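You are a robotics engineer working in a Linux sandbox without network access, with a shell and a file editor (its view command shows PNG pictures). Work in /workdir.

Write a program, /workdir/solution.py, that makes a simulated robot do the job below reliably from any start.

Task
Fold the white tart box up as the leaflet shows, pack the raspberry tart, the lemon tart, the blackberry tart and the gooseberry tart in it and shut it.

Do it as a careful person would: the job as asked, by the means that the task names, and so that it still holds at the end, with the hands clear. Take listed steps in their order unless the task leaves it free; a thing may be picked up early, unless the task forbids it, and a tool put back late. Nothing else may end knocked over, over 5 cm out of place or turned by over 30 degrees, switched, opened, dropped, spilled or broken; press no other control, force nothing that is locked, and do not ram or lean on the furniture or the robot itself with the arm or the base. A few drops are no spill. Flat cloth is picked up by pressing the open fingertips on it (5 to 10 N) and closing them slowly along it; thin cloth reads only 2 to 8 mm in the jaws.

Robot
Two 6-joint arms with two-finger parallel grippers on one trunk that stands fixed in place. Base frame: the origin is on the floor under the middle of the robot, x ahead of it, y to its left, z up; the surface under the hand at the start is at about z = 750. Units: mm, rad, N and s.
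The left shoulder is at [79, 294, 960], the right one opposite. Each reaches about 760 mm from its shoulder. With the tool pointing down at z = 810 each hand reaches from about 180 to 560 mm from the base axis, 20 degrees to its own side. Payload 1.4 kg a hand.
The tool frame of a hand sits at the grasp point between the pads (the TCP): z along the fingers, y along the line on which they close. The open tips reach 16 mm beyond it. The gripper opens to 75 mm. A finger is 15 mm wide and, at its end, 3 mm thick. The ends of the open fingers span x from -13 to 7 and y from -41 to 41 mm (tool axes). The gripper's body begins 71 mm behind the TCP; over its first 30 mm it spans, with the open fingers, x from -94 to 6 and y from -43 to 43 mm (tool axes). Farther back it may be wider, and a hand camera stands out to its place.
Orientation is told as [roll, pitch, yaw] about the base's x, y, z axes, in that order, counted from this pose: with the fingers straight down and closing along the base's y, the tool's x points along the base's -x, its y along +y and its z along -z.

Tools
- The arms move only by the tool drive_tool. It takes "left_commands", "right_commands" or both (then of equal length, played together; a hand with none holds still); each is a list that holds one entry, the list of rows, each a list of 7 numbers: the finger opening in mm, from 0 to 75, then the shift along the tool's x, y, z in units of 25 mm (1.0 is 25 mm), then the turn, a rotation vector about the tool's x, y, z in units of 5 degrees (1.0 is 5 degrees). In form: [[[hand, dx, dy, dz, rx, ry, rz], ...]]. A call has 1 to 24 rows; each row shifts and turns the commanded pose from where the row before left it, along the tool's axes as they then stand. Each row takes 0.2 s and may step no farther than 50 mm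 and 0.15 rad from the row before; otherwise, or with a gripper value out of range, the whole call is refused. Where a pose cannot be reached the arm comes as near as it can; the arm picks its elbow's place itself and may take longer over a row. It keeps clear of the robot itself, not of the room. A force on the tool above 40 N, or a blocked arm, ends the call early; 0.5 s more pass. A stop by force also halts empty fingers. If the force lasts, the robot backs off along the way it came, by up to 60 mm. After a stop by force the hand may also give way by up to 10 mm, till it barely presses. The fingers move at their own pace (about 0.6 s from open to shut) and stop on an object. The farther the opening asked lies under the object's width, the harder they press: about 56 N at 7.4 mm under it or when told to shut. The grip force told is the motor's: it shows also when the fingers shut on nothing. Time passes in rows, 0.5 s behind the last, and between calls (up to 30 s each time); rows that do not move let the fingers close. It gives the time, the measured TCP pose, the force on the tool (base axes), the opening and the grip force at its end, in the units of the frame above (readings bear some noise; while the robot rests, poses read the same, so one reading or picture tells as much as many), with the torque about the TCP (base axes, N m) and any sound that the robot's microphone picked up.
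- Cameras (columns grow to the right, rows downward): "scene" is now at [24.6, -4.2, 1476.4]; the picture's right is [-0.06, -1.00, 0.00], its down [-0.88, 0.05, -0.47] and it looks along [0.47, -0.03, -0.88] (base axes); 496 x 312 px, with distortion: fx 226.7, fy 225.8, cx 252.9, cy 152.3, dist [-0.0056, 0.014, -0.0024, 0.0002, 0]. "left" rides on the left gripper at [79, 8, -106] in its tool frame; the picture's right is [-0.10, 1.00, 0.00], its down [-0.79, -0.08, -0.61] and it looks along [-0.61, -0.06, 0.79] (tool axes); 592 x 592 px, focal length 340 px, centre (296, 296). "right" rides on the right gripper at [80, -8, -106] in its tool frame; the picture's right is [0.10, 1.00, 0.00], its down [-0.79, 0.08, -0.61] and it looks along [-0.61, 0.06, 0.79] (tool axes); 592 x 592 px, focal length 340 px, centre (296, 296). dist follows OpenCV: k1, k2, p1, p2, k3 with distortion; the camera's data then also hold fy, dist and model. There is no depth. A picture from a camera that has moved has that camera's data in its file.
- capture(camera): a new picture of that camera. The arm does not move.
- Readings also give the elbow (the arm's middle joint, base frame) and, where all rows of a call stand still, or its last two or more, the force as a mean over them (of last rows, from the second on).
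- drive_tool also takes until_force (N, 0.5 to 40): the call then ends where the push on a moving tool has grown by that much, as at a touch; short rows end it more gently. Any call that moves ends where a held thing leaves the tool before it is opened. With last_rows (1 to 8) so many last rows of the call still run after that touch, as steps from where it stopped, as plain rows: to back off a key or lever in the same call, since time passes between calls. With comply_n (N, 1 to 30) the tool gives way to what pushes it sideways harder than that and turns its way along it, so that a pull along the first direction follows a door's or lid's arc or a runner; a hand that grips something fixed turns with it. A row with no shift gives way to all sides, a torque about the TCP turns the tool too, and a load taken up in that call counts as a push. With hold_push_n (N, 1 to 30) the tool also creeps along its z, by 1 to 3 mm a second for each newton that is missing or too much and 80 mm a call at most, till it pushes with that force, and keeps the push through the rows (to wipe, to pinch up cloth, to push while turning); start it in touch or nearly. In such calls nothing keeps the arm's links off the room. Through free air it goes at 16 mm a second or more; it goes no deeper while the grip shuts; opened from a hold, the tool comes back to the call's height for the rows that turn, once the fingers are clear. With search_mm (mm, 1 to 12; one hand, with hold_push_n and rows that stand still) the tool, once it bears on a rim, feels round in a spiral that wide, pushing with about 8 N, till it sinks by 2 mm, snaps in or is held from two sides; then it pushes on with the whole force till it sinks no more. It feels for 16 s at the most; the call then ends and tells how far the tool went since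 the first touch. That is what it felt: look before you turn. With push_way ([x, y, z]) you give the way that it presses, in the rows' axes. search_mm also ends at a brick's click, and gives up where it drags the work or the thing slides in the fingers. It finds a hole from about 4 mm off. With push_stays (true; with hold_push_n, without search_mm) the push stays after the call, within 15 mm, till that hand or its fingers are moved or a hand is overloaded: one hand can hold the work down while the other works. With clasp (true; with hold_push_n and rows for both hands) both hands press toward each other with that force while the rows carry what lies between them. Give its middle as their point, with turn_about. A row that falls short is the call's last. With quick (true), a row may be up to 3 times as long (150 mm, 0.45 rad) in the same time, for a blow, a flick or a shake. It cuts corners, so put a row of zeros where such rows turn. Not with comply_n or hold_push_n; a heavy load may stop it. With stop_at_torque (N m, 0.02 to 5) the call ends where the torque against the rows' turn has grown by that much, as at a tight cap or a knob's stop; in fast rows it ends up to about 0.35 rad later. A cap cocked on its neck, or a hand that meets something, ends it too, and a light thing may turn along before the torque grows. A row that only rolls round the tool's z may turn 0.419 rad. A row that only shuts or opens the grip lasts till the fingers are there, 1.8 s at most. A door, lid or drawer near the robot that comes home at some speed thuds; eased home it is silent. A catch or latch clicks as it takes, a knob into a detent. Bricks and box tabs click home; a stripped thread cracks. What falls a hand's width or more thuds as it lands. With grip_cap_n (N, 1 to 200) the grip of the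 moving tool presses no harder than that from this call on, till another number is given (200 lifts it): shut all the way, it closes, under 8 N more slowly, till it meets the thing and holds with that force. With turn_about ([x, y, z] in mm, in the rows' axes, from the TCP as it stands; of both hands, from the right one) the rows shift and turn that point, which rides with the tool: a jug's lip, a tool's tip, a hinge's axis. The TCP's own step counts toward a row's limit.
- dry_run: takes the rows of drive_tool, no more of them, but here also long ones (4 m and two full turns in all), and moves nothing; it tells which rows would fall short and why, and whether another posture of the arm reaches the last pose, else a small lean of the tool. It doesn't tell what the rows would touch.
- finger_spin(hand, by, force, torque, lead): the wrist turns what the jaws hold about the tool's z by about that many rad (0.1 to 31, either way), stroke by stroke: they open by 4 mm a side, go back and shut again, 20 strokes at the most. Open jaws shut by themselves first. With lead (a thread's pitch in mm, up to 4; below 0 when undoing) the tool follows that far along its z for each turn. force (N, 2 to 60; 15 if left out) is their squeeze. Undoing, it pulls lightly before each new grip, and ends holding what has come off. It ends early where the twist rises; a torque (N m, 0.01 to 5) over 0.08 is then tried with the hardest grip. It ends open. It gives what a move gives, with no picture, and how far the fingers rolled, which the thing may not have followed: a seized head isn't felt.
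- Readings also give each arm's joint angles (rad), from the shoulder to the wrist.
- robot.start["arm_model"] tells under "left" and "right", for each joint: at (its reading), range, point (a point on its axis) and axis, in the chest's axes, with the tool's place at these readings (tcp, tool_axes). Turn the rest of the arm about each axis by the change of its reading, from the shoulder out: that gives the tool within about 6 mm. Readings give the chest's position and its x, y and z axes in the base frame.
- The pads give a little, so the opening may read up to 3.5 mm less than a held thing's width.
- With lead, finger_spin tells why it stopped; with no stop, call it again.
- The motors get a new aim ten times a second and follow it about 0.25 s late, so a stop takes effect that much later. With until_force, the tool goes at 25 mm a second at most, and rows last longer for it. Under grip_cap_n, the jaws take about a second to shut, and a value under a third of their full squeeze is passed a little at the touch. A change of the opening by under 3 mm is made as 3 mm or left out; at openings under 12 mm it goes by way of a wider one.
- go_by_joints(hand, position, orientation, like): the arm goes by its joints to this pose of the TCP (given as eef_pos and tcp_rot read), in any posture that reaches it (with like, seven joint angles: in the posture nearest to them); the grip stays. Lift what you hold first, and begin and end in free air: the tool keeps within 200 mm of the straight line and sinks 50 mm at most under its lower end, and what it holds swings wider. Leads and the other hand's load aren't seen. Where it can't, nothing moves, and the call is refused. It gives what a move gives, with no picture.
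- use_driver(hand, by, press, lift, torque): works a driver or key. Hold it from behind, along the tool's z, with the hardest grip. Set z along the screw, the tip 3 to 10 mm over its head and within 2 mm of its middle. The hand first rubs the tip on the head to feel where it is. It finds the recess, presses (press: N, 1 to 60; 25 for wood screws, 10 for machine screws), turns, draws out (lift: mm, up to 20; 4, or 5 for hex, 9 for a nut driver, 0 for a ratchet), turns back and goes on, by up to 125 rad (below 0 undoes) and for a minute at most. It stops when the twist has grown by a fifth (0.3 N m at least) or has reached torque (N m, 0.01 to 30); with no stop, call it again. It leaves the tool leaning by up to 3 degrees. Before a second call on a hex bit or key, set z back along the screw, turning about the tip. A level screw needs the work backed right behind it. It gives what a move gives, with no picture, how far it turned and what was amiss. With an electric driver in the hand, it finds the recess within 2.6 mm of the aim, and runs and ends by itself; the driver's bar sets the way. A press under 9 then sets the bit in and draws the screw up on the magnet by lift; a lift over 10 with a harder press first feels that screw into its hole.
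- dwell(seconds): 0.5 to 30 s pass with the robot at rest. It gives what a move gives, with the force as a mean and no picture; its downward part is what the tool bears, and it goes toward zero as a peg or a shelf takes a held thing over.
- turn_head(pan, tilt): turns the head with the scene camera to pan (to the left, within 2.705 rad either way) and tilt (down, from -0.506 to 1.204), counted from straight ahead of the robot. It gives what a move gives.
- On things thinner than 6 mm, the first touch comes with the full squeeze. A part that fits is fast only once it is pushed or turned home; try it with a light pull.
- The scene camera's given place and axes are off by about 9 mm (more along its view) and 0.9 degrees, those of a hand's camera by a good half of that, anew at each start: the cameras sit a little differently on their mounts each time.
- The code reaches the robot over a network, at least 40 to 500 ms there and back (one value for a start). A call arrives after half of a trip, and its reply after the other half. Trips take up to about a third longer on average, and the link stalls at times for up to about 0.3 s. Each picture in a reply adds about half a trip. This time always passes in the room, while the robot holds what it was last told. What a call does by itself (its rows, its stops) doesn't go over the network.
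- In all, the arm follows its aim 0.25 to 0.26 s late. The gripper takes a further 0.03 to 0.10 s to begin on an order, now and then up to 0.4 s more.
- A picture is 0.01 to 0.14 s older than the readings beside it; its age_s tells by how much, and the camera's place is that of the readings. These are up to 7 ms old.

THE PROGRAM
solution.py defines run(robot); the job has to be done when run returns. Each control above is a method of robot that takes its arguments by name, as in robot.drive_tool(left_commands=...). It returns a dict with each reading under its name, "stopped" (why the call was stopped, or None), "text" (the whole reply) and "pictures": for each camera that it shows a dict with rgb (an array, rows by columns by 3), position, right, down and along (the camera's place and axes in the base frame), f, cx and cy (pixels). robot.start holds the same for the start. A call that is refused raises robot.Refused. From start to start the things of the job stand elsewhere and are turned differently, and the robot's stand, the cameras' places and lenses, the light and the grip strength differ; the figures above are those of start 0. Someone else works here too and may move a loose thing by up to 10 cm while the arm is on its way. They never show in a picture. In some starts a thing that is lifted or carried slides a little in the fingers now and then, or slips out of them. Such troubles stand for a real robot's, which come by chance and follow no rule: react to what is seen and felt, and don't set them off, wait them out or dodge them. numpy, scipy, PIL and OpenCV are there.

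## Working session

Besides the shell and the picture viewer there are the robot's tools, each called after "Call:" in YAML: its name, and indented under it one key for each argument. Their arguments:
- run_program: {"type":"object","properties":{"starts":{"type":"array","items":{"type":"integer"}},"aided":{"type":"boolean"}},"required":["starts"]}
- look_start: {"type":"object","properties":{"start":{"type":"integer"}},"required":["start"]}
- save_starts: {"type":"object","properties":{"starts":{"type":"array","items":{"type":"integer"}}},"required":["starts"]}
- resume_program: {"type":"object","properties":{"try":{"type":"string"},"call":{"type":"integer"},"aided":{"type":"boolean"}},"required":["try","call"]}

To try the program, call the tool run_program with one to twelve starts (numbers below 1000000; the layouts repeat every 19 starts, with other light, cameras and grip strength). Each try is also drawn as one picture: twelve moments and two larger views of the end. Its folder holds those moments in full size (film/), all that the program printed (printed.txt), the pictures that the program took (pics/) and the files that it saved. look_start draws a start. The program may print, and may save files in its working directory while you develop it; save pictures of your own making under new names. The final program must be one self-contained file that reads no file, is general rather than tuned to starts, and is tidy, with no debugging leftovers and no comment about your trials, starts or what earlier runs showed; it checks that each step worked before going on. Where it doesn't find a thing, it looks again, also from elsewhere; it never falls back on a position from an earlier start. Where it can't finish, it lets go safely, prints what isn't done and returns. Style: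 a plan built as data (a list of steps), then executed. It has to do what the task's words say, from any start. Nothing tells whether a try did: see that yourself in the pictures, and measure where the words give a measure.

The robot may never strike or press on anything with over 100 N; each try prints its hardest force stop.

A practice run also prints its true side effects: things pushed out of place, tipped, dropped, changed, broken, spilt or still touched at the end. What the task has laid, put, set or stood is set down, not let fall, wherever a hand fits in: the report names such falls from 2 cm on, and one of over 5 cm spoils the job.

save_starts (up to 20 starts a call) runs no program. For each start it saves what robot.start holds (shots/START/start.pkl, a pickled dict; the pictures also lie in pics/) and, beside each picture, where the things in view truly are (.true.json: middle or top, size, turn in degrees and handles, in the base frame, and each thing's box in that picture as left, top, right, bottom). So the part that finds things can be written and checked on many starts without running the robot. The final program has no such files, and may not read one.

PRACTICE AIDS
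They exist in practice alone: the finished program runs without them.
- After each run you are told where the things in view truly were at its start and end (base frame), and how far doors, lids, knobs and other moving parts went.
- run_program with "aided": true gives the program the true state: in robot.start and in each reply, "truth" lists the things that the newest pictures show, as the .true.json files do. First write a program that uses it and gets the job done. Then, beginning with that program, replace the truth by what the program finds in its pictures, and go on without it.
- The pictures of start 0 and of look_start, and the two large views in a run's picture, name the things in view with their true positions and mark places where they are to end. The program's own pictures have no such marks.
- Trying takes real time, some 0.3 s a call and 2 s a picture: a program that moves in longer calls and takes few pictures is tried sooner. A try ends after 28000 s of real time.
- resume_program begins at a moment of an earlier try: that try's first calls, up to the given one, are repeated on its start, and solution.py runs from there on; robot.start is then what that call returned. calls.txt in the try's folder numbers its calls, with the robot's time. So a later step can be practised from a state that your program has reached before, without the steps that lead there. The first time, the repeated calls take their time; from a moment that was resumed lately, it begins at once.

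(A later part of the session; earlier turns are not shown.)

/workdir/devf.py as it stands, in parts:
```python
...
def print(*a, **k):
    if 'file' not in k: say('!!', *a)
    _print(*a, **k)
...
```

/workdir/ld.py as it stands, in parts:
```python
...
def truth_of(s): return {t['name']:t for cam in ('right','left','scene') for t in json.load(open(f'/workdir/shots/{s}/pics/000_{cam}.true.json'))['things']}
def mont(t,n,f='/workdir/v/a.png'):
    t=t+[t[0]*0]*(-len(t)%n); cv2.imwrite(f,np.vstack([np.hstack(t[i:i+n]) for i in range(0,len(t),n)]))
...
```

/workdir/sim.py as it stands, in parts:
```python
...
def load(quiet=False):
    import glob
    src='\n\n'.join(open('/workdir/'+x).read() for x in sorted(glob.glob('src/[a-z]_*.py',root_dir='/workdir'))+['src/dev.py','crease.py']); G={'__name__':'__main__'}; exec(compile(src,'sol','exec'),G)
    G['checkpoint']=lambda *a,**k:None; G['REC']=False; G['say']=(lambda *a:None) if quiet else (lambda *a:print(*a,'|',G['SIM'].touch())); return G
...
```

Call:
run_program:
  starts: [14,0,9,3]
  aided: true

```text
start 14: the program ran to its end; ended at 1082 s after 410 calls; force stops 1, the hardest at 47 N; side effects: none; picture: runs/095_start14/film.png
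truly, at the start (base frame, mm): white tart box middle [350.0, -206.0, 751.0], turned 161.0 degrees; raspberry tart middle [378.0, 179.0, 763.0], turned -114.0 degrees; white tart box inside top [349.0, -208.0, 753.0], turned 161.0 degrees; lemon tart middle [343.0, 100.0, 763.0], turned -114.0 degrees; blackberry tart middle [456.0, 145.0, 763.0], turned -114.0 degrees; gooseberry tart middle [422.0, 66.0, 763.0], turned -114.0 degrees; small baking sheet middle [400.0, 123.0, 755.0], turned -114.0 degrees; white tart box right front ear middle [284.0, -59.0, 751.0], turned to -0.0 degrees (shut 90.0, open 0.0); white tart box right side middle [245.0, -170.0, 751.0], turned to 0.0 degrees (shut 90.0, open 0.0); white tart box front wall middle [388.0, -96.0, 751.0], turned to -0.0 degrees (shut 90.0, open 0.0); white tart box wall top middle [397.0, -70.0, 751.0], turned to -0.0 degrees (shut 90.0, open 0.0); white tart box inner wall middle [406.0, -44.0, 751.0], turned to 0.0 degrees (shut 90.0, open 0.0); white tart box right back ear middle [207.0, -279.0, 751.0], turned to 0.0 degrees (shut 90.0, open 0.0); white tart box left front ear middle [493.0, -131.0, 751.0], turned to -0.0 degrees (shut 90.0, open 0.0); white tart box left side middle [455.0, -242.0, 751.0], turned to 0.0 degrees (shut 90.0, open 0.0); white tart box back wall middle [312.0, -316.0, 751.0], turned to -0.0 degrees (shut 90.0, open 0.0)
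truly, at the end (base frame, mm): white tart box middle [404.0, -149.0, 751.0], turned 95.0 degrees; raspberry tart middle [376.0, -192.0, 762.0], turned -113.0 degrees; white tart box inside top [402.0, -149.0, 753.0], turned 95.0 degrees; lemon tart middle [343.0, 100.0, 763.0], turned -114.0 degrees; blackberry tart middle [457.0, 145.0, 763.0], turned -114.0 degrees; gooseberry tart middle [422.0, 66.0, 763.0], turned -114.0 degrees; white tart box left lid wing middle [226.0, -247.0, 853.0], turned to 89.3 degrees (shut 90.0, open 0.0); white tart box lid flap middle [145.0, -171.0, 916.0], turned to 46.0 degrees (shut 90.0, open 0.0); white tart box lid middle [208.0, -165.0, 837.0], turned to 10.7 degrees (shut 90.0, open 0.0); white tart box left back ear middle [319.0, -215.0, 775.0], turned to 87.2 degrees (shut 90.0, open 0.0); white tart box left side middle [411.0, -235.0, 776.0], turned to 91.1 degrees (shut 90.0, open 0.0); white tart box back wall middle [292.0, -158.0, 765.0], turned to 32.4 degrees (shut 90.0, open 0.0); white tart box right lid wing middle [212.0, -82.0, 853.0], turned to 88.7 degrees (shut 90.0, open 0.0); white tart box right back ear middle [309.0, -98.0, 776.0], turned to 87.0 degrees (shut 90.0, open 0.0); small baking sheet middle [400.0, 123.0, 755.0], turned -114.0 degrees; white tart box wall top middle [492.0, -142.0, 801.0], turned to 81.6 degrees (shut 90.0, open 0.0)
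truly, parts that move: white tart box right front ear turns from 90 (shut) to 0 (open) degrees: -0 at the start, -31.1 to 138.9 on the way, 89.6 at the end; white tart box right side turns from 90 (shut) to 0 (open) degrees: 0 at the start, 0 to 149 on the way, 90.9 at the end; white tart box front wall turns from 90 (shut) to 0 (open) degrees: -0 at the start, -0.9 to 90.6 on the way, 89.5 at the end; white tart box wall top turns from 90 (shut) to 0 (open) degrees: -0 at the start, -0.1 to 103.9 on the way, 81.6 at the end; white tart box inner wall turns from 90 (shut) to 0 (open) degrees: 0 at the start, 0 to 111.5 on the way, 97.5 at the end; white tart box right back ear turns from 90 (shut) to 0 (open) degrees: 0 at the start, -31.7 to 148.1 on the way, 87 at the end; white tart box left front ear turns from 90 (shut) to 0 (open) degrees: -0 at the start, -36.9 to 138.9 on the way, 89.6 at the end; white tart box left side turns from 90 (shut) to 0 (open) degrees: 0 at the start, 0 to 150.3 on the way, 91.1 at the end
stand the other side up: stopped in row 2 (right hand): the force on the tool passed its limit at 47 N (the readings are from after the stop); the commanded pose is now the measured one
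pack the lemon tart: the lemon tart is not where it should be
pack the lemon tart: the lemon tart is not where it should be
pack the lemon tart: the lemon tart is not where it should be
pack the lemon tart: the lemon tart is not where it should be
Not done: pack the lemon tart; pack the blackberry tart; pack the gooseberry tart; shut the lid

start 0: the program ran to its end; ended at 897 s after 343 calls; force stops 0; side effects: none; picture: runs/095_start0/film.png
truly, at the start (base frame, mm): white tart box middle [444.0, -156.0, 751.0], turned 166.0 degrees; raspberry tart middle [341.0, 183.0, 763.0], turned -32.0 degrees; white tart box inside top [444.0, -158.0, 753.0], turned 166.0 degrees; lemon tart middle [415.0, 138.0, 763.0], turned -32.0 degrees; blackberry tart middle [386.0, 256.0, 763.0], turned -32.0 degrees; gooseberry tart middle [460.0, 211.0, 763.0], turned -32.0 degrees; white tart box right side middle [336.0, -129.0, 751.0], turned to 0.0 degrees (shut 90.0, open 0.0); small baking sheet middle [401.0, 197.0, 755.0], turned -32.0 degrees; white tart box right front ear middle [365.0, -16.0, 751.0], turned to -0.0 degrees (shut 90.0, open 0.0); white tart box right back ear middle [309.0, -242.0, 751.0], turned to 0.0 degrees (shut 90.0, open 0.0); white tart box front wall middle [472.0, -44.0, 751.0], turned to -0.0 degrees (shut 90.0, open 0.0); white tart box wall top middle [479.0, -17.0, 751.0], turned to -0.0 degrees (shut 90.0, open 0.0); white tart box inner wall middle [486.0, 10.0, 751.0], turned to 0.0 degrees (shut 90.0, open 0.0); white tart box back wall middle [416.0, -269.0, 751.0], turned to -0.0 degrees (shut 90.0, open 0.0); white tart box left side middle [552.0, -183.0, 751.0], turned to 0.0 degrees (shut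 90.0, open 0.0); white tart box left front ear middle [580.0, -69.0, 751.0], turned to -0.0 degrees (shut 90.0, open 0.0)
truly, at the end (base frame, mm): white tart box middle [391.0, -184.0, 752.0], turned 164.0 degrees; raspberry tart middle [341.0, 183.0, 763.0], turned -32.0 degrees; white tart box inside top [390.0, -186.0, 753.0], turned 164.0 degrees; lemon tart middle [415.0, 138.0, 763.0], turned -32.0 degrees; blackberry tart middle [386.0, 256.0, 763.0], turned -32.0 degrees; gooseberry tart middle [460.0, 211.0, 763.0], turned -32.0 degrees; white tart box right lid wing middle [230.0, -378.0, 752.0], turned to 0.0 degrees (shut 90.0, open 0.0); white tart box lid middle [328.0, -403.0, 752.0], turned to -0.0 degrees (shut 90.0, open 0.0); white tart box lid flap middle [299.0, -505.0, 752.0], turned to 0.0 degrees (shut 90.0, open 0.0); white tart box right back ear middle [308.0, -253.0, 777.0], turned to 87.8 degrees (shut 90.0, open 0.0); white tart box back wall middle [359.0, -296.0, 752.0], turned to 0.0 degrees (shut 90.0, open 0.0); white tart box left lid wing middle [425.0, -433.0, 752.0], turned to 0.4 degrees (shut 90.0, open 0.0); white tart box left back ear middle [422.0, -292.0, 776.0], turned to 75.2 degrees (shut 90.0, open 0.0); white tart box right side middle [306.0, -160.0, 776.0], turned to 86.8 degrees (shut 90.0, open 0.0); small baking sheet middle [401.0, 197.0, 755.0], turned -32.0 degrees; white tart box left side middle [474.0, -208.0, 776.0], turned to 89.3 degrees (shut 90.0, open 0.0)
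truly, parts that move: white tart box right side turns from 90 (shut) to 0 (open) degrees: 0 at the start, 0 to 148.1 on the way, 86.8 at the end; white tart box right front ear turns from 90 (shut) to 0 (open) degrees: -0 at the start, -27.8 to 139 on the way, 81.9 at the end; white tart box right back ear turns from 90 (shut) to 0 (open) degrees: 0 at the start, -27.9 to 149 on the way, 87.8 at the end; white tart box front wall turns from 90 (shut) to 0 (open) degrees: -0 at the start, -1 to 90.8 on the way, 12.8 at the end; white tart box wall top turns from 90 (shut) to 0 (open) degrees: -0 at the start, -0.1 to 113.4 on the way, 59.2 at the end; white tart box inner wall turns from 90 (shut) to 0 (open) degrees: 0 at the start, 0 to 112.7 on the way, 61.2 at the end; white tart box back wall turns from 90 (shut) to 0 (open) degrees: -0 at the start, -2.1 to 1.9 on the way, 0 at the end; white tart box left side turns from 90 (shut) to 0 (open) degrees: 0 at the start, 0 to 151.1 on the way, 89.3 at the end
lock the inner wall: the tabs have not both clicked
lock the inner wall: the tabs have not both clicked
lock the inner wall: the tabs have not both clicked
lock the inner wall: the tabs have not both clicked
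Not done: lock the inner wall; raise the back wall; fold the flap in; start the near wing; fold the near wing in; start the far wing; fold the far wing in; pack the raspberry tart; pack the lemon tart; pack the blackberry tart; pack the gooseberry tart; shut the lid

start 9: the program ran to its end; ended at 1059 s after 413 calls; force stops 0; side effects: tart raspberry broken; picture: runs/095_start9/film.png
truly, at the start (base frame, mm): white tart box middle [456.0, -169.0, 751.0], turned -167.0 degrees; raspberry tart middle [505.0, 133.0, 763.0], turned 88.0 degrees; lemon tart middle [508.0, 219.0, 763.0], turned 88.0 degrees; blackberry tart middle [419.0, 136.0, 763.0], turned 88.0 degrees; gooseberry tart middle [422.0, 222.0, 763.0], turned 88.0 degrees; white tart box right front ear middle [321.0, -80.0, 751.0], turned to -0.0 degrees (shut 90.0, open 0.0); white tart box right side middle [348.0, -195.0, 751.0], turned to 0.0 degrees (shut 90.0, open 0.0); white tart box front wall middle [429.0, -56.0, 751.0], turned to -0.0 degrees (shut 90.0, open 0.0); white tart box wall top middle [423.0, -29.0, 751.0], turned to -0.0 degrees (shut 90.0, open 0.0); white tart box inner wall middle [417.0, -2.0, 751.0], turned to 0.0 degrees (shut 90.0, open 0.0); white tart box left front ear middle [537.0, -29.0, 751.0], turned to -0.0 degrees (shut 90.0, open 0.0); white tart box right back ear middle [374.0, -307.0, 751.0], turned to 0.0 degrees (shut 90.0, open 0.0); white tart box left side middle [564.0, -144.0, 751.0], turned to 0.0 degrees (shut 90.0, open 0.0); white tart box back wall middle [482.0, -282.0, 751.0], turned to -0.0 degrees (shut 90.0, open 0.0); small baking sheet middle [463.0, 177.0, 755.0], turned 88.0 degrees; white tart box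 left back ear middle [590.0, -257.0, 751.0], turned to 0.0 degrees (shut 90.0, open 0.0)
truly, at the end (base frame, mm): white tart box middle [386.0, -65.0, 751.0], turned -145.0 degrees; raspberry tart middle [461.0, -85.0, 762.0], turned 71.0 degrees; white tart box inside top [387.0, -67.0, 753.0], turned -145.0 degrees; lemon tart middle [508.0, 219.0, 763.0], turned 88.0 degrees; blackberry tart middle [419.0, 136.0, 763.0], turned 88.0 degrees; gooseberry tart middle [422.0, 222.0, 763.0], turned 88.0 degrees; white tart box right lid wing middle [433.0, -277.0, 840.0], turned to 87.5 degrees (shut 90.0, open 0.0); white tart box right back ear middle [389.0, -172.0, 776.0], turned to 87.0 degrees (shut 90.0, open 0.0); white tart box right side middle [315.0, -115.0, 776.0], turned to 90.3 degrees (shut 90.0, open 0.0); white tart box lid flap middle [550.0, -300.0, 886.0], turned to 44.8 degrees (shut 90.0, open 0.0); white tart box lid middle [505.0, -235.0, 822.0], turned to -1.6 degrees (shut 90.0, open 0.0); small baking sheet middle [463.0, 178.0, 755.0], turned 88.0 degrees; white tart box back wall middle [450.0, -157.0, 765.0], turned to 32.5 degrees (shut 90.0, open 0.0); white tart box wall top middle [335.0, 7.0, 801.0], turned to 80.6 degrees (shut 90.0, open 0.0); white tart box front wall middle [333.0, 10.0, 776.0], turned to 89.5 degrees (shut 90.0, open 0.0); white tart box inner wall middle [337.0, 4.0, 777.0], turned to 98.4 degrees (shut 90.0, open 0.0)
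truly, parts that move: white tart box right front ear turns from 90 (shut) to 0 (open) degrees: -0 at the start, -28.2 to 139.3 on the way, 89.6 at the end; white tart box right side turns from 90 (shut) to 0 (open) degrees: 0 at the start, 0 to 148.3 on the way, 90.3 at the end; white tart box front wall turns from 90 (shut) to 0 (open) degrees: -0 at the start, -1.7 to 90.5 on the way, 89.5 at the end; white tart box wall top turns from 90 (shut) to 0 (open) degrees: -0 at the start, -0.1 to 106.4 on the way, 80.6 at the end; white tart box inner wall turns from 90 (shut) to 0 (open) degrees: 0 at the start, 0 to 112.1 on the way, 98.4 at the end; white tart box left front ear turns from 90 (shut) to 0 (open) degrees: -0 at the start, -33.4 to 131.4 on the way, 89.6 at the end; white tart box right back ear turns from 90 (shut) to 0 (open) degrees: 0 at the start, -28.8 to 149 on the way, 87 at the end; white tart box left side turns from 90 (shut) to 0 (open) degrees: 0 at the start, 0 to 149.5 on the way, 90.8 at the end
pack the raspberry tart: the raspberry tart is not in the jaws
pack the raspberry tart: the raspberry tart is not in the jaws
pack the raspberry tart: the raspberry tart is too near the wall
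pack the raspberry tart: the raspberry tart is not to be seen
Not done: pack the raspberry tart; pack the lemon tart; pack the blackberry tart; pack the gooseberry tart; shut the lid

start 3: the program ran to its end; ended at 1085 s after 413 calls; force stops 0; side effects: tart raspberry broken; picture: runs/095_start3/film.png
truly, at the start (base frame, mm): white tart box middle [463.0, -73.0, 751.0], turned 161.0 degrees; raspberry tart middle [415.0, 320.0, 763.0], turned -170.0 degrees; white tart box inside top [463.0, -75.0, 753.0], turned 161.0 degrees; lemon tart middle [331.0, 304.0, 763.0], turned -170.0 degrees; blackberry tart middle [431.0, 235.0, 763.0], turned -170.0 degrees; gooseberry tart middle [346.0, 219.0, 763.0], turned -170.0 degrees; white tart box right side middle [359.0, -36.0, 751.0], turned to 0.0 degrees (shut 90.0, open 0.0); white tart box right back ear middle [320.0, -146.0, 751.0], turned to 0.0 degrees (shut 90.0, open 0.0); white tart box right front ear middle [398.0, 74.0, 751.0], turned to -0.0 degrees (shut 90.0, open 0.0); small baking sheet middle [381.0, 270.0, 755.0], turned -170.0 degrees; white tart box back wall middle [425.0, -183.0, 751.0], turned to -0.0 degrees (shut 90.0, open 0.0); white tart box right lid wing middle [291.0, -257.0, 751.0], turned to 0.0 degrees (shut 90.0, open 0.0); white tart box front wall middle [502.0, 36.0, 751.0], turned to -0.0 degrees (shut 90.0, open 0.0); white tart box wall top middle [511.0, 63.0, 751.0], turned to -0.0 degrees (shut 90.0, open 0.0); white tart box inner wall middle [521.0, 88.0, 751.0], turned to 0.0 degrees (shut 90.0, open 0.0); white tart box lid middle [388.0, -288.0, 751.0], turned to 0.0 degrees (shut 90.0, open 0.0)
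truly, at the end (base frame, mm): white tart box middle [388.0, -49.0, 751.0], turned -139.0 degrees; raspberry tart middle [395.0, 303.0, 763.0], turned -165.0 degrees; white tart box inside top [389.0, -50.0, 753.0], turned -139.0 degrees; lemon tart middle [331.0, 304.0, 763.0], turned -170.0 degrees; blackberry tart middle [431.0, 235.0, 763.0], turned -170.0 degrees; gooseberry tart middle [346.0, 219.0, 763.0], turned -170.0 degrees; white tart box right lid wing middle [456.0, -253.0, 842.0], turned to 89.6 degrees (shut 90.0, open 0.0); small baking sheet middle [381.0, 270.0, 755.0], turned -170.0 degrees; white tart box right back ear middle [402.0, -155.0, 775.0], turned to 87.1 degrees (shut 90.0, open 0.0); white tart box right side middle [323.0, -105.0, 776.0], turned to 91.1 degrees (shut 90.0, open 0.0); white tart box lid middle [523.0, -205.0, 823.0], turned to -1.5 degrees (shut 90.0, open 0.0); white tart box lid flap middle [574.0, -264.0, 888.0], turned to 45.1 degrees (shut 90.0, open 0.0); white tart box back wall middle [462.0, -134.0, 765.0], turned to 33.0 degrees (shut 90.0, open 0.0); white tart box wall top middle [331.0, 19.0, 801.0], turned to 80.7 degrees (shut 90.0, open 0.0); white tart box front wall middle [328.0, 21.0, 776.0], turned to 89.5 degrees (shut 90.0, open 0.0); white tart box left lid wing middle [581.0, -146.0, 841.0], turned to 88.4 degrees (shut 90.0, open 0.0)
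truly, parts that move: white tart box right side turns from 90 (shut) to 0 (open) degrees: 0 at the start, 0 to 147.9 on the way, 91.1 at the end; white tart box right back ear turns from 90 (shut) to 0 (open) degrees: 0 at the start, -27.8 to 147.8 on the way, 87.1 at the end; white tart box right front ear turns from 90 (shut) to 0 (open) degrees: -0 at the start, -27.8 to 139.3 on the way, 89.6 at the end; white tart box back wall turns from 90 (shut) to 0 (open) degrees: -0 at the start, -2.2 to 90.6 on the way, 33 at the end; white tart box right lid wing turns from 90 (shut) to 0 (open) degrees: 0 at the start, -0.9 to 155.1 on the way, 89.6 at the end; white tart box front wall turns from 90 (shut) to 0 (open) degrees: -0 at the start, -3.9 to 90.6 on the way, 89.5 at the end; white tart box wall top turns from 90 (shut) to 0 (open) degrees: -0 at the start, -0 to 113.7 on the way, 80.7 at the end; white tart box inner wall turns from 90 (shut) to 0 (open) degrees: 0 at the start, 0 to 110.8 on the way, 98.3 at the end
pack the raspberry tart: the raspberry tart is not in the jaws
pack the raspberry tart: the raspberry tart is not in the jaws
pack the raspberry tart: the raspberry tart is not in the jaws
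pack the raspberry tart: the raspberry tart is not in the jaws
Not done: pack the raspberry tart; pack the lemon tart; pack the blackberry tart; pack the gooseberry tart; shut the lid
```

```bash
cd /workdir; ls runs | tail -4; ./L 095 '^ #|^= |^\*|^\? ' 40 | sed -E 's/ (FBe|FFe|NBe|NFe)-?[0-9]+//g'
```

```text
095_start0
095_start14
095_start3
095_start9
--- 095_start0
== 0 find the blank and the tarts #0 t0 B[444,-156,-14] 
== 1 learn the arms' errors #4 t9 B[444,-156,-14] 
== 2 stand one side up #33 t57 B[444,-156,-14] 
== 3 stand the other side up #83 t192 B[394,-140,-19] NS88
== 4 turn the four ears in #120 t299 B[376,-138,-16] FS89 NS87
== 5 raise the front wall #182 t473 B[402,-154,18] FS90 NS88
== 6 lock the inner wall #197 t517 B[403,-161,18] FS85 FW42 NS88
!! lock the inner wall: the tabs have not both clicked
!! lock the inner wall: the tabs have not both clicked
!! lock the inner wall: the tabs have not both clicked
!! lock the inner wall: the tabs have not both clicked
!! Not done: lock the inner wall; raise the back wall; fold the flap in; start the near wing; fold the near wing in; start the far wing; fold the far wing in; pack the ra
== end #343 t897 B[391,-184,-16] FS89 FW13 IW61 NS87 WT59
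--- 095_start14
== 0 find the blank and the tarts #0 t0 B[350,-206,-19] 
== 1 learn the arms' errors #4 t9 B[350,-206,-19] 
== 2 stand one side up #34 t61 B[350,-206,-19] 
== 3 stand the other side up #86 t207 B[386,-225,-8] FS89
!#121 stopped in row 2 (right hand): the force on the tool passed its limit at 47 N (the readings are from after the
!! stand the other side up: stopped in row 2 (right hand): the force on the tool passed its limit at 47 N (the readings are from after the stop); the commanded pose is no
== 4 turn the four ears in #141 t347 B[399,-206,-27] FS88 NS88
== 5 raise the front wall #203 t523 B[389,-253,1] FS89 NS89
== 6 lock the inner wall #218 t567 B[389,-273,6] FS85 FW42 NS88
!#253  heard: click, click
== 7 raise the back wall #255 t664 B[379,-176,-9] FS91 FW90 IW98 NS91 WT82
== 8 fold the flap in #270 t713 B[373,-92,-9] BW35 FS91 FW90 IW98 NS92 WT82
! travel gap right -4
== 9 start the near wing #282 t749 B[383,-99,-11] BW32 FL54 FS91 FW90 IW98 LID-2 NS92 WT82
== 10 fold the near wing in #302 t808 B[445,-151,25] BW33 FL46 FS91 FW90 IW98 LID10 NS91 NW52 WT82
== 11 start the far wing #322 t866 B[435,-196,-58] BW32 FL46 FS91 FW90 IW98 LID10 NS91 NW89 WT82
== 12 fold the far wing in #334 t904 B[434,-195,-57] BW32 FL46 FS91 FW90 FWg57 IW98 LID11 NS91 NW89 WT82
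== 13 pack the raspberry tart #353 t956 B[404,-149,-85] BW32 FL46 FS91 FW90 FWg89 IW98 LID11 NS91 NW89 WT82
== 14 pack the lemon tart #376 t994 B[404,-149,-85] BW32 FL46 FS91 FW90 FWg89 IW98 LID11 NS91 NW89 WT82
!! pack the lemon tart: the lemon tart is not where it should be
!! pack the lemon tart: the lemon tart is not where it should be
!! pack the lemon tart: the lemon tart is not where it should be
!! pack the lemon tart: the lemon tart is not where it should be
!! Not done: pack the lemon tart; pack the blackberry tart; pack the gooseberry tart; shut the lid
== end #410 t1082 B[404,-149,-85] BW32 FL46 FS91 FW90 FWg89 IW98 LID11 NS91 NW89 WT82
--- 095_start3
== 0 find the blank and the tarts #0 t0 B[463,-73,-19] 
== 1 learn the arms' errors #4 t9 B[463,-73,-19] 
== 2 stand one side up #33 t59 B[463,-73,-19] 
== 3 stand the other side up #84 t203 B[484,-85,-22] NS88
== 4 turn the four ears in #130 t326 B[386,-221,-8] FS89 NS87
== 5 raise the front wall #191 t499 B[393,-244,1] FS89 NS88
== 6 lock the inner wall #207 t548 B[394,-249,1] FS86 FW43 NS88
!#238  heard: click, click
== 7 raise the back wall #242 t643 B[385,-174,-9] FS90 FW90 IW98 NS90 WT81
== 8 fold the flap in #257 t693 B[385,-93,-9] BW35 FS90 FW90 IW98 NS92 WT81
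== 9 start the near wing #269 t730 B[374,-89,-6] BW34 FL53 FS90 FW90 IW98 NS92 WT81
== 10 fold the near wing in #289 t792 B[427,-155,22] BW33 FL45 FS90 FW90 IW98 NS92 NW58 WT81
== 11 start the far wing #309 t849 B[463,-214,-65] BW33 FL45 FS90 FW90 IW98 NS91 NW90 WT81
== 12 fold the far wing in #321 t887 B[461,-212,-64] BW34 FL45 FS90 FW90 FWg59 IW98 NS91 NW90 WT81
== 13 pack the raspberry tart #332 t923 B[461,-207,-64] BW33 FL45 FS90 FW90 FWg88 IW98 NS91 NW90 WT81
!! pack the raspberry tart: the raspberry tart is not in the jaws
!! pack the raspberry tart: the raspberry tart is not in the jaws
!! pack the raspberry tart: the raspberry tart is not in the jaws
!! pack the raspberry tart: the raspberry tart is not in the jaws
!! Not done: pack the raspberry tart; pack the lemon tart; pack the blackberry tart; pack the gooseberry tart; shut the lid
== end #413 t1085 B[388,-49,41] BW33 FL45 FS90 FW90 FWg88 IW98 LID-2 NS91 NW90 WT81
--- 095_start9
== 0 find the blank and the tarts #0 t0 B[456,-169,13] 
== 1 learn the arms' errors #4 t7 B[456,-169,13] 
== 2 stand one side up #34 t58 B[456,-169,13] 
== 3 stand the other side up #84 t191 B[374,-182,-22] NS88
== 4 turn the four ears in #136 t326 B[373,-239,-12] FS88 NS87
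== 5 raise the front wall #197 t496 B[376,-278,-2] FS89 NS88
== 6 lock the inner wall #213 t542 B[376,-287,-1] FS81 FW42 NS88
!#248  heard: click, click
== 7 raise the back wall #250 t636 B[374,-190,-12] FS91 FW90 IW98 NS90 WT81
== 8 fold the flap in #265 t684 B[372,-111,-12] BW34 FS91 FW90 IW98 NS91 WT81
== 9 start the near wing #277 t722 B[372,-108,-12] BW34 FL52 FS91 FW90 IW98 NS91 WT81
== 10 fold the near wing in #297 t781 B[413,-181,20] BW35 FL44 FS91 FW90 IW98 NS90 NW57 WT81
== 11 start the far wing #317 t836 B[448,-198,-60] BW34 FL45 FS91 FW90 IW98 NS90 NW88 WT81
== 12 fold the far wing in #329 t871 B[448,-199,-60] BW34 FL45 FS91 FW90 FWg58 IW98 NS90 NW88 WT81
== 13 pack the raspberry tart #340 t905 B[450,-192,-59] BW32 FL45 FS91 FW90 FWg87 IW98 LID-2 NS90 NW88 WT81
!! pack the raspberry tart: the raspberry tart is not in the jaws
!! pack the raspberry tart: the raspberry tart is not in the jaws
!! pack the raspberry tart: the raspberry tart is too near the wall
!! pack the raspberry tart: the raspberry tart is not to be seen
!! Not done: pack the raspberry tart; pack the lemon tart; pack the blackberry tart; pack the gooseberry tart; shut the lid
== end #413 t1059 B[386,-65,35] BW32 FL45 FS91 FW90 FWg87 IW98 LID-2 NS90 NW88 WT81
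```

```bash
cd /workdir; sed -i "s#glob.glob(f'/workdir/runs/{sys.argv\[1\]}\*/log.txt')#glob.glob('/workdir/runs/'+sys.argv[1].replace('/','_start')+('' if '/' in sys.argv[1] else '*')+'/log.txt')#" N; ./N 095/14 353 386; echo; ./N 095/9 340 375 | grep -v "^#.*r g"
```

```text
= #353 hand r45 share0.99 len1196 moved[1,1,1] err[5,-8,-1] cam[0,0,4] FWg=93/89
== 13 pack the raspberry tart #353 t956 B[404,-149,-85] BW32 FBe87 FFe90 FL46 FS91 FW90 FWg89 IW98 LID11 NBe87 NFe90 NS91 NW89 WT82
#354 r g[229,-196,180] e[-4,-2,-3] w74 G0 F[-4,-3,-2]
= #355 scene r25 share0.90 len1660 moved[0,1,0] err[5,-7,-1] cam[0,0,1]
* find_tarts r[6,-8] l[20,-7] b[6,-10] g[4,-6] sheet[426,131]
* best_route left comfort-2 cost7 z[33,33,-88] x[-62,-62,-47] at[36,-37,11]
#356 l g[-327,-1,81] e[-3,-4,-1] w74 G0 F[0,-1,2]
* spot_tart raspberry moved[-8,3] err[8,0] inbox[-329,3,13]
#358 l g[-334,2,56] e[-1,-1,0] w74 G0 F[0,-1,2]
* spot_tart raspberry moved[-2,0] err[8,2] inbox[-329,3,13]
#360 l g[-336,2,33] e[-1,-1,0] w74 G0 F[0,0,3]
#361 l g[-336,2,11] e[-2,-2,-1] w74 G0 F[-1,0,2]
#362 l g[-336,2,11] e[-1,-1,-1] w62 G0 F[0,3,0]
#363 l g[-336,2,11] e[-1,1,0] w45 G3 F[0,-2,0]
#364 l g[-336,2,39] e[-1,2,-2] w45 G4 F[0,0,-3]
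#365 l g[36,-37,73] e[2,5,0] w45 G4 F[-9,-5,-2]
= #366 hand r15 share0.89 len308 moved[-1,3,1] err[4,-4,0] cam[0,0,2]
#367 l g[36,-37,73] e[-4,2,-6] w45 G4 F[9,5,-2]
#368 l g[36,-37,73] e[2,2,0] w45 G3 F[-8,-3,0]
#369 l g[36,-37,73] e[-3,0,-6] w45 G4 F[10,6,-2]
#370 l g[36,-37,21] e[-3,-2,-1] w45 G4 F[0,1,3]
#371 l g[36,-37,17] e[-2,-2,-1] w45 G4 F[0,0,2]
#372 l g[36,-37,17] e[1,1,0] w45 G4 F[-10,-5,1]
#373 l g[36,-37,11] e[1,1,-1] w45 G3 F[3,1,5]
#374 l g[36,-37,11] e[1,1,0] w66 G0 F[-1,0,0]
#375 l g[36,-37,73] e[3,2,-5] w66 G0 F[1,0,-3]
* spot_tart raspberry moved[2,4] err[1,-1] inbox[40,-32,12]
== 14 pack the lemon tart #376 t994
#378 l g[-566,-134,180] e[3,-1,2] w74 G0 F[-1,3,1]
= #379 scene r25 share0.92 len1688 moved[1,-2,0] err[5,-7,-1] cam[0,0,1]
* find_tarts l[20,-7] b[5,-10] g[4,-6] sheet[426,132]
* best_route right comfort1 cost0 z[0,0,-100] x[-87,-50,0] at[-38,-40,12]
#380 r g[-254,-30,82] e[-4,-2,3] w74 G0 F[5,-6,0]
!! pack the lemon tart: the lemon tart is not where it should be
#382 r g[231,-196,180] e[-1,2,-4] w74 G0 F[1,4,2]
= #383 scene r140 share0.93 len1724 moved[0,0,0] err[5,-6,-1] cam[0,0,0]
#384 r g[94,-54,133] e[0,-5,-3] w74 G0 F[0,-3,-1]
= #385 hand r20 share0.99 len1480 moved[-2,2,0] err[3,-4,-1] cam[0,0,4]
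#386 r g[233,-194,180] e[-4,-2,-3] w74 G0 F[0,0,-3]

= #340 hand r45 share0.96 len1420 moved[3,6,1] err[10,19,2] cam[0,0,0] FWg=90/87
== 13 pack the raspberry tart #340 t905 B[450,-192,-59] BW32 FBe87 FFe90 FL45 FS91 FW90 FWg87 IW98 LID-2 NBe87 NFe90 NS90 NW88 WT81
= #342 scene r25 share0.94 len1628 moved[7,-3,0] err[17,16,1] cam[0,0,2]
* find_tarts r[-1,17] l[-4,15] b[-2,14] g[-5,12] sheet[482,208]
* best_place [467,-176,-58]->[380,-55,40] hint(380, -130, 0) worth[20,20,19,19] space-20
* choose right comfort40 cost0 near side al0 lean0 f-1
= #344 hand r25 share1.00 len296 moved[-6,-3,0] err[11,13,2] cam[0,0,0]
= #351 hand r40 share0.93 len452 moved[4,10,1] err[6,17,3] cam[0,0,0] BW=24/32
* best_route left comfort-2 cost2 z[0,0,-100] x[97,-26,0] at[38,-39,12]
#353 l g[219,73,82] e[-1,-4,1] w75 G0 F[-4,9,-1]
* spot_tart raspberry moved[0,3] err[-3,19] inbox[220,75,13]
#355 l g[219,76,56] e[-2,-1,-4] w75 G0 F[4,-9,-1]
* spot_tart raspberry moved[1,2] err[-3,21] inbox[220,75,13]
#357 l g[220,77,34] e[1,-1,-1] w75 G0 F[-1,0,2]
#358 l g[220,77,12] e[0,-1,-1] w75 G0 F[-2,4,1]
#359 l g[220,77,12] e[-1,-2,-2] w63 G0 F[-4,7,1]
#360 l g[220,77,12] e[0,-1,-3] w42 G5 F[-1,1,1]
!! pack the raspberry tart: the raspberry tart is not in the jaws
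#361 l g[220,77,12] e[0,-1,-3] w60 G0 F[1,0,0]
#362 l g[220,77,82] e[1,-1,-3] w60 G0 F[0,0,-2]
#363 l g[173,438,180] e[0,1,0] w75 G0 F[2,-1,2]
= #364 scene r140 share0.95 len1832 moved[14,-14,1] err[20,2,3] cam[0,0,1] BW=24/32
= #366 hand r20 share0.98 len1176 moved[-12,10,-2] err[7,12,2] cam[1,-1,3]
= #368 scene r25 share0.90 len1784 moved[9,-5,0] err[16,6,2] cam[0,0,1]
* find_tarts r[-1,17] l[-4,15] b[-2,14] g[-5,12] sheet[480,200]
* best_route left comfort-2 cost2 z[0,0,-100] x[97,-26,0] at[38,-39,12]
#369 l g[218,88,82] e[-2,-2,1] w75 G0 F[-4,10,-2]
* spot_tart raspberry moved[1,4] err[-3,21] inbox[220,75,13]
#371 l g[219,93,56] e[1,-1,-2] w75 G0 F[3,-7,-1]
* spot_tart raspberry moved[2,-1] err[-1,21] inbox[220,75,13]
#373 l g[220,91,34] e[0,-1,0] w75 G0 F[-1,3,1]
#374 l g[220,91,12] e[-1,-1,0] w75 G0 F[-3,5,3]
#375 l g[220,91,12] e[0,-1,-1] w62 G0 F[0,2,0]
```

```bash
cd /workdir; ./N 095/3 332 380 | grep -v "^#.*r g" | sed -E 's/ (FBe|FFe|NBe|NFe)-?[0-9]+//g' | head -50; python3 - <<'E'
import pickle,glob
for run in ('095_start3','095_start9','095_start14'):
  f=open(f'runs/{run}/rec.pkl','rb'); last=None
  while True:
    try: o=pickle.load(f)
    except EOFError: break
    if 'r' in o and o['n']>330:
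        b=[t for t in o['r'].get('truth',[]) if t['name']=='raspberry tart']
        if b:
            d={k:v for k,v in b[0].items() if k not in('name','box','yaw')}
            if d!=last: print(run[9:],o['n'],*d.values()); last=d
print(b)
E
cat runs/095_start3/printed.txt | tail -3 | cut -c1-300
```

```text
= #332 hand r45 share0.94 len1488 moved[2,3,0] err[-7,-8,-1] cam[0,0,0] FWg=88/88 FL=55/45
== 13 pack the raspberry tart #332 t923 B[461,-207,-64] BW33 FL45 FS90 FW90 FWg88 IW98 NS91 NW90 WT81
= #334 scene r25 share0.91 len1684 moved[9,-7,1] err[2,-15,0] cam[0,0,1] FL=54/45
* find_tarts r[2,-14] l[-1,-13] b[-2,-13] g[2,-9] sheet[405,276]
* best_place [463,-222,-64]->[380,-55,40] hint(380, -130, 0) worth[19,19,20,19] space-20 3s
* choose right comfort57 cost0 near side al0 lean0 f-1
= #336 hand r25 share0.91 len328 moved[-8,4,-1] err[-6,-11,-1] cam[0,0,2] FL=54/45
= #343 hand r40 share0.91 len292 moved[8,1,0] err[0,-5,-1] cam[0,0,0] FL=54/45
* best_route left comfort-2 cost2 z[0,0,-100] x[97,-26,0] at[38,-39,12]
#345 l g[255,260,82] e[-2,0,0] w75 G0 F[-2,2,1]
* spot_tart raspberry moved[8,4] err[6,-6] inbox[262,261,13]
#347 l g[263,264,56] e[-1,0,-1] w75 G0 F[0,2,2]
* spot_tart raspberry moved[3,0] err[8,-4] inbox[262,261,13]
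#349 l g[266,264,34] e[-2,0,-1] w75 G0 F[-1,0,2]
#350 l g[266,264,34] e[1,-2,0] w75 G0 F[-3,3,1]
#351 l g[266,264,34] e[0,1,-2] w75 G0 F[3,-3,-2]
#352 l g[266,264,12] e[-1,1,0] w75 G0 F[0,-1,2]
#353 l g[266,264,12] e[0,1,-1] w63 G0 F[-3,3,2]
#354 l g[266,264,12] e[0,1,-1] w42 G6 F[2,-2,0]
!! pack the raspberry tart: the raspberry tart is not in the jaws
#355 l g[266,264,12] e[-1,1,-1] w59 G0 F[-1,0,1]
#356 l g[266,264,82] e[0,1,-1] w59 G0 F[0,-1,-2]
#357 l g[168,450,180] e[-1,0,0] w75 G0 F[3,-1,1]
= #358 scene r140 share0.98 len1936 moved[15,-15,1] err[15,-20,-1] cam[0,0,2] FL=55/45
= #360 hand r20 share0.99 len1304 moved[-15,15,-1] err[0,-6,-2] cam[1,-1,1] FL=55/45
= #362 scene r25 share0.93 len1980 moved[16,-11,1] err[16,-17,-1] cam[-1,0,2] FL=56/45
* find_tarts r[1,-11] l[-1,-13] b[-2,-13] g[2,-9] sheet[409,279]
* best_route left comfort-2 cost7 z[41,-23,-88] x[-76,44,-47] at[37,-39,11]
#363 l g[249,280,81] e[-4,5,-1] w75 G0 F[-1,0,1]
* spot_tart raspberry moved[-23,1] err[2,-1] inbox[231,256,13]
#365 l g[226,280,56] e[-2,2,-1] w75 G0 F[4,-2,-2]
* spot_tart raspberry moved[2,-7] err[8,-5] inbox[231,256,13]
#367 l g[228,273,33] e[-1,2,-1] w75 G0 F[0,0,3]
#368 l g[228,273,33] e[1,-1,-1] w75 G0 F[-3,4,2]
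#369 l g[228,273,11] e[0,1,-1] w75 G0 F[0,0,2]
#370 l g[228,273,11] e[0,1,-1] w63 G0 F[-3,2,1]
#371 l g[228,273,11] e[0,1,-1] w43 G4 F[-1,1,3]
!! pack the raspberry tart: the raspberry tart is not in the jaws
#372 l g[228,273,11] e[0,1,-1] w60 G0 F[-1,1,2]
#373 l g[222,294,76] e[3,-1,0] w60 G0 F[0,0,-4]
#374 l g[165,469,180] e[3,0,-2] w75 G0 F[0,0,-3]
= #375 scene r140 share0.92 len1952 moved[0,-3,0] err[17,-20,-1] cam[0,0,2] FL=56/45
= #377 hand r20 share0.98 len1428 moved[-17,13,-1] err[0,-6,-2] cam[1,-1,1] FL=56/45
= #379 scene r25 share0.93 len1996 moved[15,-11,1] err[15,-17,-1] cam[-1,0,2] FL=57/45
* find_tarts r[1,-12] l[-1,-13] b[-2,-13] g[-1,-9] sheet[409,285]
* best_route left comfort-2 cost5 z[30,-17,-94] x[-81,47,-34] at[36,-38,11]
#380 l g[220,274,81] e[-4,4,-1] w75 G0 F[-1,-1,2]
* spot_tart raspberry moved[5,6] err[1,-4] inbox[232,257,13]
3 331 [415.0, 320.0, 763.0] [53.0, 53.0, 19.0] 0 [754.0, 773.0]
3 354 [413.0, 320.0, 764.0] [53.0, 53.0, 19.0] 0 [754.0, 773.0]
3 355 [413.0, 320.0, 763.0] [53.0, 53.0, 19.0] 0 [754.0, 773.0]
3 363 [404.0, 309.0, 763.0] [53.0, 53.0, 19.0] 0 [754.0, 773.0]
3 364 [394.0, 296.0, 763.0] [53.0, 53.0, 19.0] 0 [754.0, 773.0]
3 371 [395.0, 297.0, 763.0] [53.0, 53.0, 19.0] 0 [754.0, 773.0]
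3 389 [395.0, 298.0, 763.0] [53.0, 53.0, 19.0] 0 [754.0, 773.0]
3 406 [395.0, 303.0, 763.0] [53.0, 53.0, 19.0] 0 [754.0, 773.0]
9 331 [505.0, 133.0, 763.0] [53.0, 53.0, 19.0] 0 [754.0, 773.0]
9 360 [505.0, 134.0, 764.0] [53.0, 53.0, 19.0] 0 [754.0, 773.0]
9 361 [505.0, 133.0, 763.0] [53.0, 53.0, 19.0] 0 [754.0, 773.0]
9 376 [506.0, 134.0, 763.0] [53.0, 53.0, 19.0] 0 [754.0, 773.0]
9 392 [505.0, 138.0, 764.0] [53.0, 53.0, 19.0] 0 [754.0, 773.0]
9 393 [505.0, 138.0, 790.0] [53.0, 53.0, 19.0] 0 [781.0, 800.0]
9 394 [458.0, -82.0, 826.0] [53.0, 53.0, 19.0] 1 [816.0, 836.0]
9 395 [456.0, -81.0, 826.0] [53.0, 53.0, 19.0] 1 [816.0, 836.0]
9 396 [454.0, -78.0, 825.0] [53.0, 53.0, 19.0] 0 [815.0, 835.0]
9 397 [455.0, -79.0, 826.0] [53.0, 53.0, 19.0] 0 [816.0, 835.0]
9 398 [454.0, -77.0, 775.0] [53.0, 53.0, 19.0] 0 [765.0, 785.0]
9 399 [454.0, -78.0, 770.0] [53.0, 53.0, 19.0] 0 [761.0, 780.0]
9 400 [455.0, -78.0, 765.0] [53.0, 53.0, 19.0] 0 [755.0, 774.0]
9 401 [461.0, -85.0, 763.0] [53.0, 53.0, 19.0] 0 [753.0, 772.0]
9 402 [461.0, -85.0, 762.0] [53.0, 53.0, 19.0] 0 [753.0, 772.0]
14 331 [378.0, 179.0, 763.0] [53.0, 53.0, 19.0] 0 [754.0, 773.0]
14 363 [381.0, 180.0, 764.0] [53.0, 53.0, 19.0] 0 [754.0, 773.0]
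14 364 [382.0, 180.0, 789.0] [53.0, 53.0, 19.0] 0 [779.0, 799.0]
14 365 [379.0, -197.0, 826.0] [53.0, 53.0, 19.0] 1 [815.0, 836.0]
14 366 [378.0, -196.0, 825.0] [53.0, 53.0, 19.0] 1 [815.0, 835.0]
14 367 [375.0, -189.0, 816.0] [53.0, 53.0, 19.0] 1 [806.0, 826.0]
14 368 [377.0, -193.0, 823.0] [53.0, 53.0, 19.0] 0 [813.0, 833.0]
14 369 [374.0, -188.0, 816.0] [53.0, 53.0, 19.0] 1 [806.0, 826.0]
14 370 [374.0, -188.0, 770.0] [53.0, 53.0, 19.0] 0 [760.0, 780.0]
14 371 [374.0, -189.0, 767.0] [53.0, 53.0, 19.0] 0 [757.0, 777.0]
14 372 [376.0, -193.0, 767.0] [53.0, 53.0, 19.0] 0 [758.0, 777.0]
14 373 [376.0, -192.0, 762.0] [53.0, 53.0, 19.0] 0 [753.0, 772.0]
[{'name': 'raspberry tart', 'centre': [376.0, -192.0, 762.0], 'size': [53.0, 53.0, 19.0], 'yaw': -113.0, 'tilt': 0, 'foot_top_z': [753.0, 772.0]}]
pack the raspberry tart: the raspberry tart is not in the jaws
pack the raspberry tart: the raspberry tart is not in the jaws
Not done: pack the raspberry tart; pack the lemon tart; pack the blackberry tart; pack the gooseberry tart; shut the lid
```

```bash
cd /workdir; cat > pv.py <<'E'
"""pv.py size cols RUN/START:n,n ...: recorded pictures"""
import sys,pickle,glob,cv2,numpy as np
t=[]; S=int(sys.argv[1])
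for a in sys.argv[3:]:
    r,ns=a.split(':'); ns=list(map(int,ns.split(','))); f=open(sorted(glob.glob('/workdir/runs/'+r.replace('/','_start')+('' if '/' in r else '*')+'/rec.pkl'))[-1],'rb')
    while True:
        try: o=pickle.load(f)
        except EOFError: break
        if o['control']=='view' and o['n'] in ns:
            im=cv2.imdecode(o['png'],1)[...,::-1]; im=cv2.resize(im,(S,S*im.shape[0]//im.shape[1]),interpolation=cv2.INTER_AREA); c=np.zeros((S,S,3),np.uint8); c[:len(im)]=im
            cv2.putText(c,f"{r}#{o['n']}",(4,16),0,.5,(0,0,255),1); t.append(c)
n=int(sys.argv[2]); t+=[t[0]*0]*(-len(t)%n); cv2.imwrite('/workdir/v/a.png',np.vstack([np.hstack(t[i:i+n]) for i in range(0,len(t),n)]))
E
./N 095/9 386 413 | grep -v "^#.*r g" | sed -E 's/ (FBe|FFe|NBe|NFe)-?[0-9]+//g' | head -30; python3 pv.py 420 3 095/14:359,366,376,381 095/9:356,395
```

```text
#387 l g[208,97,56] e[1,-1,0] w75 G0 F[1,-3,1] B[378,-62,38] BW32 FL45 FS91 FW90 FWg87 IW98 LID-2 NS90 NW88 WT81
* spot_tart raspberry moved[0,0] err[-12,18] inbox[222,76,13]
#389 l g[208,97,33] e[0,0,1] w75 G0 F[0,1,2]
#390 l g[208,97,11] e[1,1,1] w75 G0 F[-1,1,1]
#391 l g[208,97,11] e[1,3,-1] w63 G0 F[0,-3,1]
#392 l g[208,97,11] e[2,2,-1] w44 G3 F[1,-2,0]
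#393 l g[208,97,39] e[2,1,-1] w44 G4 F[0,0,-3]
#394 l g[36,-38,73] e[3,-5,1] w44 G3 F[1,9,-1]
? #395 locate failed r15
#396 l g[36,-38,73] e[2,1,0] w44 G4 F[0,3,1]
#397 l g[36,-38,73] e[1,0,1] w44 G3 F[-1,12,-1]
#398 l g[36,-38,21] e[-1,2,2] w44 G4 F[0,2,2]
#399 l g[36,-38,17] e[1,1,1] w44 G3 F[-1,0,2]
#400 l g[36,-38,11] e[0,0,2] w44 G4 F[-1,0,3] B[378,-62,38]z754
#401 l g[36,-38,11] e[1,0,0] w66 G0 F[-1,-1,2] B[386,-65,35]
#402 l g[36,-38,73] e[0,-1,-2] w66 G0 F[1,0,-2]
* spot_tart raspberry moved[8,-15] err[7,15] inbox[50,-59,12]
!! pack the raspberry tart: the raspberry tart is too near the wall
#404 l g[171,458,180] e[0,1,1] w75 G0 F[2,-1,1]
= #405 scene r140 share0.92 len1928 moved[10,-6,-3] err[25,2,3] cam[0,0,1]
= #407 hand r20 share0.96 len1204 moved[-17,10,-1] err[8,12,2] cam[1,-1,3]
= #409 scene r25 share0.93 len1760 moved[0,3,0] err[9,15,1] cam[0,0,0]
* find_tarts l[-4,15] b[-2,14] g[-5,12] sheet[482,199]
!! pack the raspberry tart: the raspberry tart is not to be seen
= #410 scene r140 share0.93 len1776 moved[0,2,0] err[8,16,1] cam[0,0,0] FS=97/91
= #412 hand r20 share0.96 len1184 moved[-2,-3,0] err[6,13,2] cam[0,0,3]
!! Not done: pack the raspberry tart; pack the lemon tart; pack the blackberry tart; pack the gooseberry tart; shut the lid
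== end #413 t1059
```

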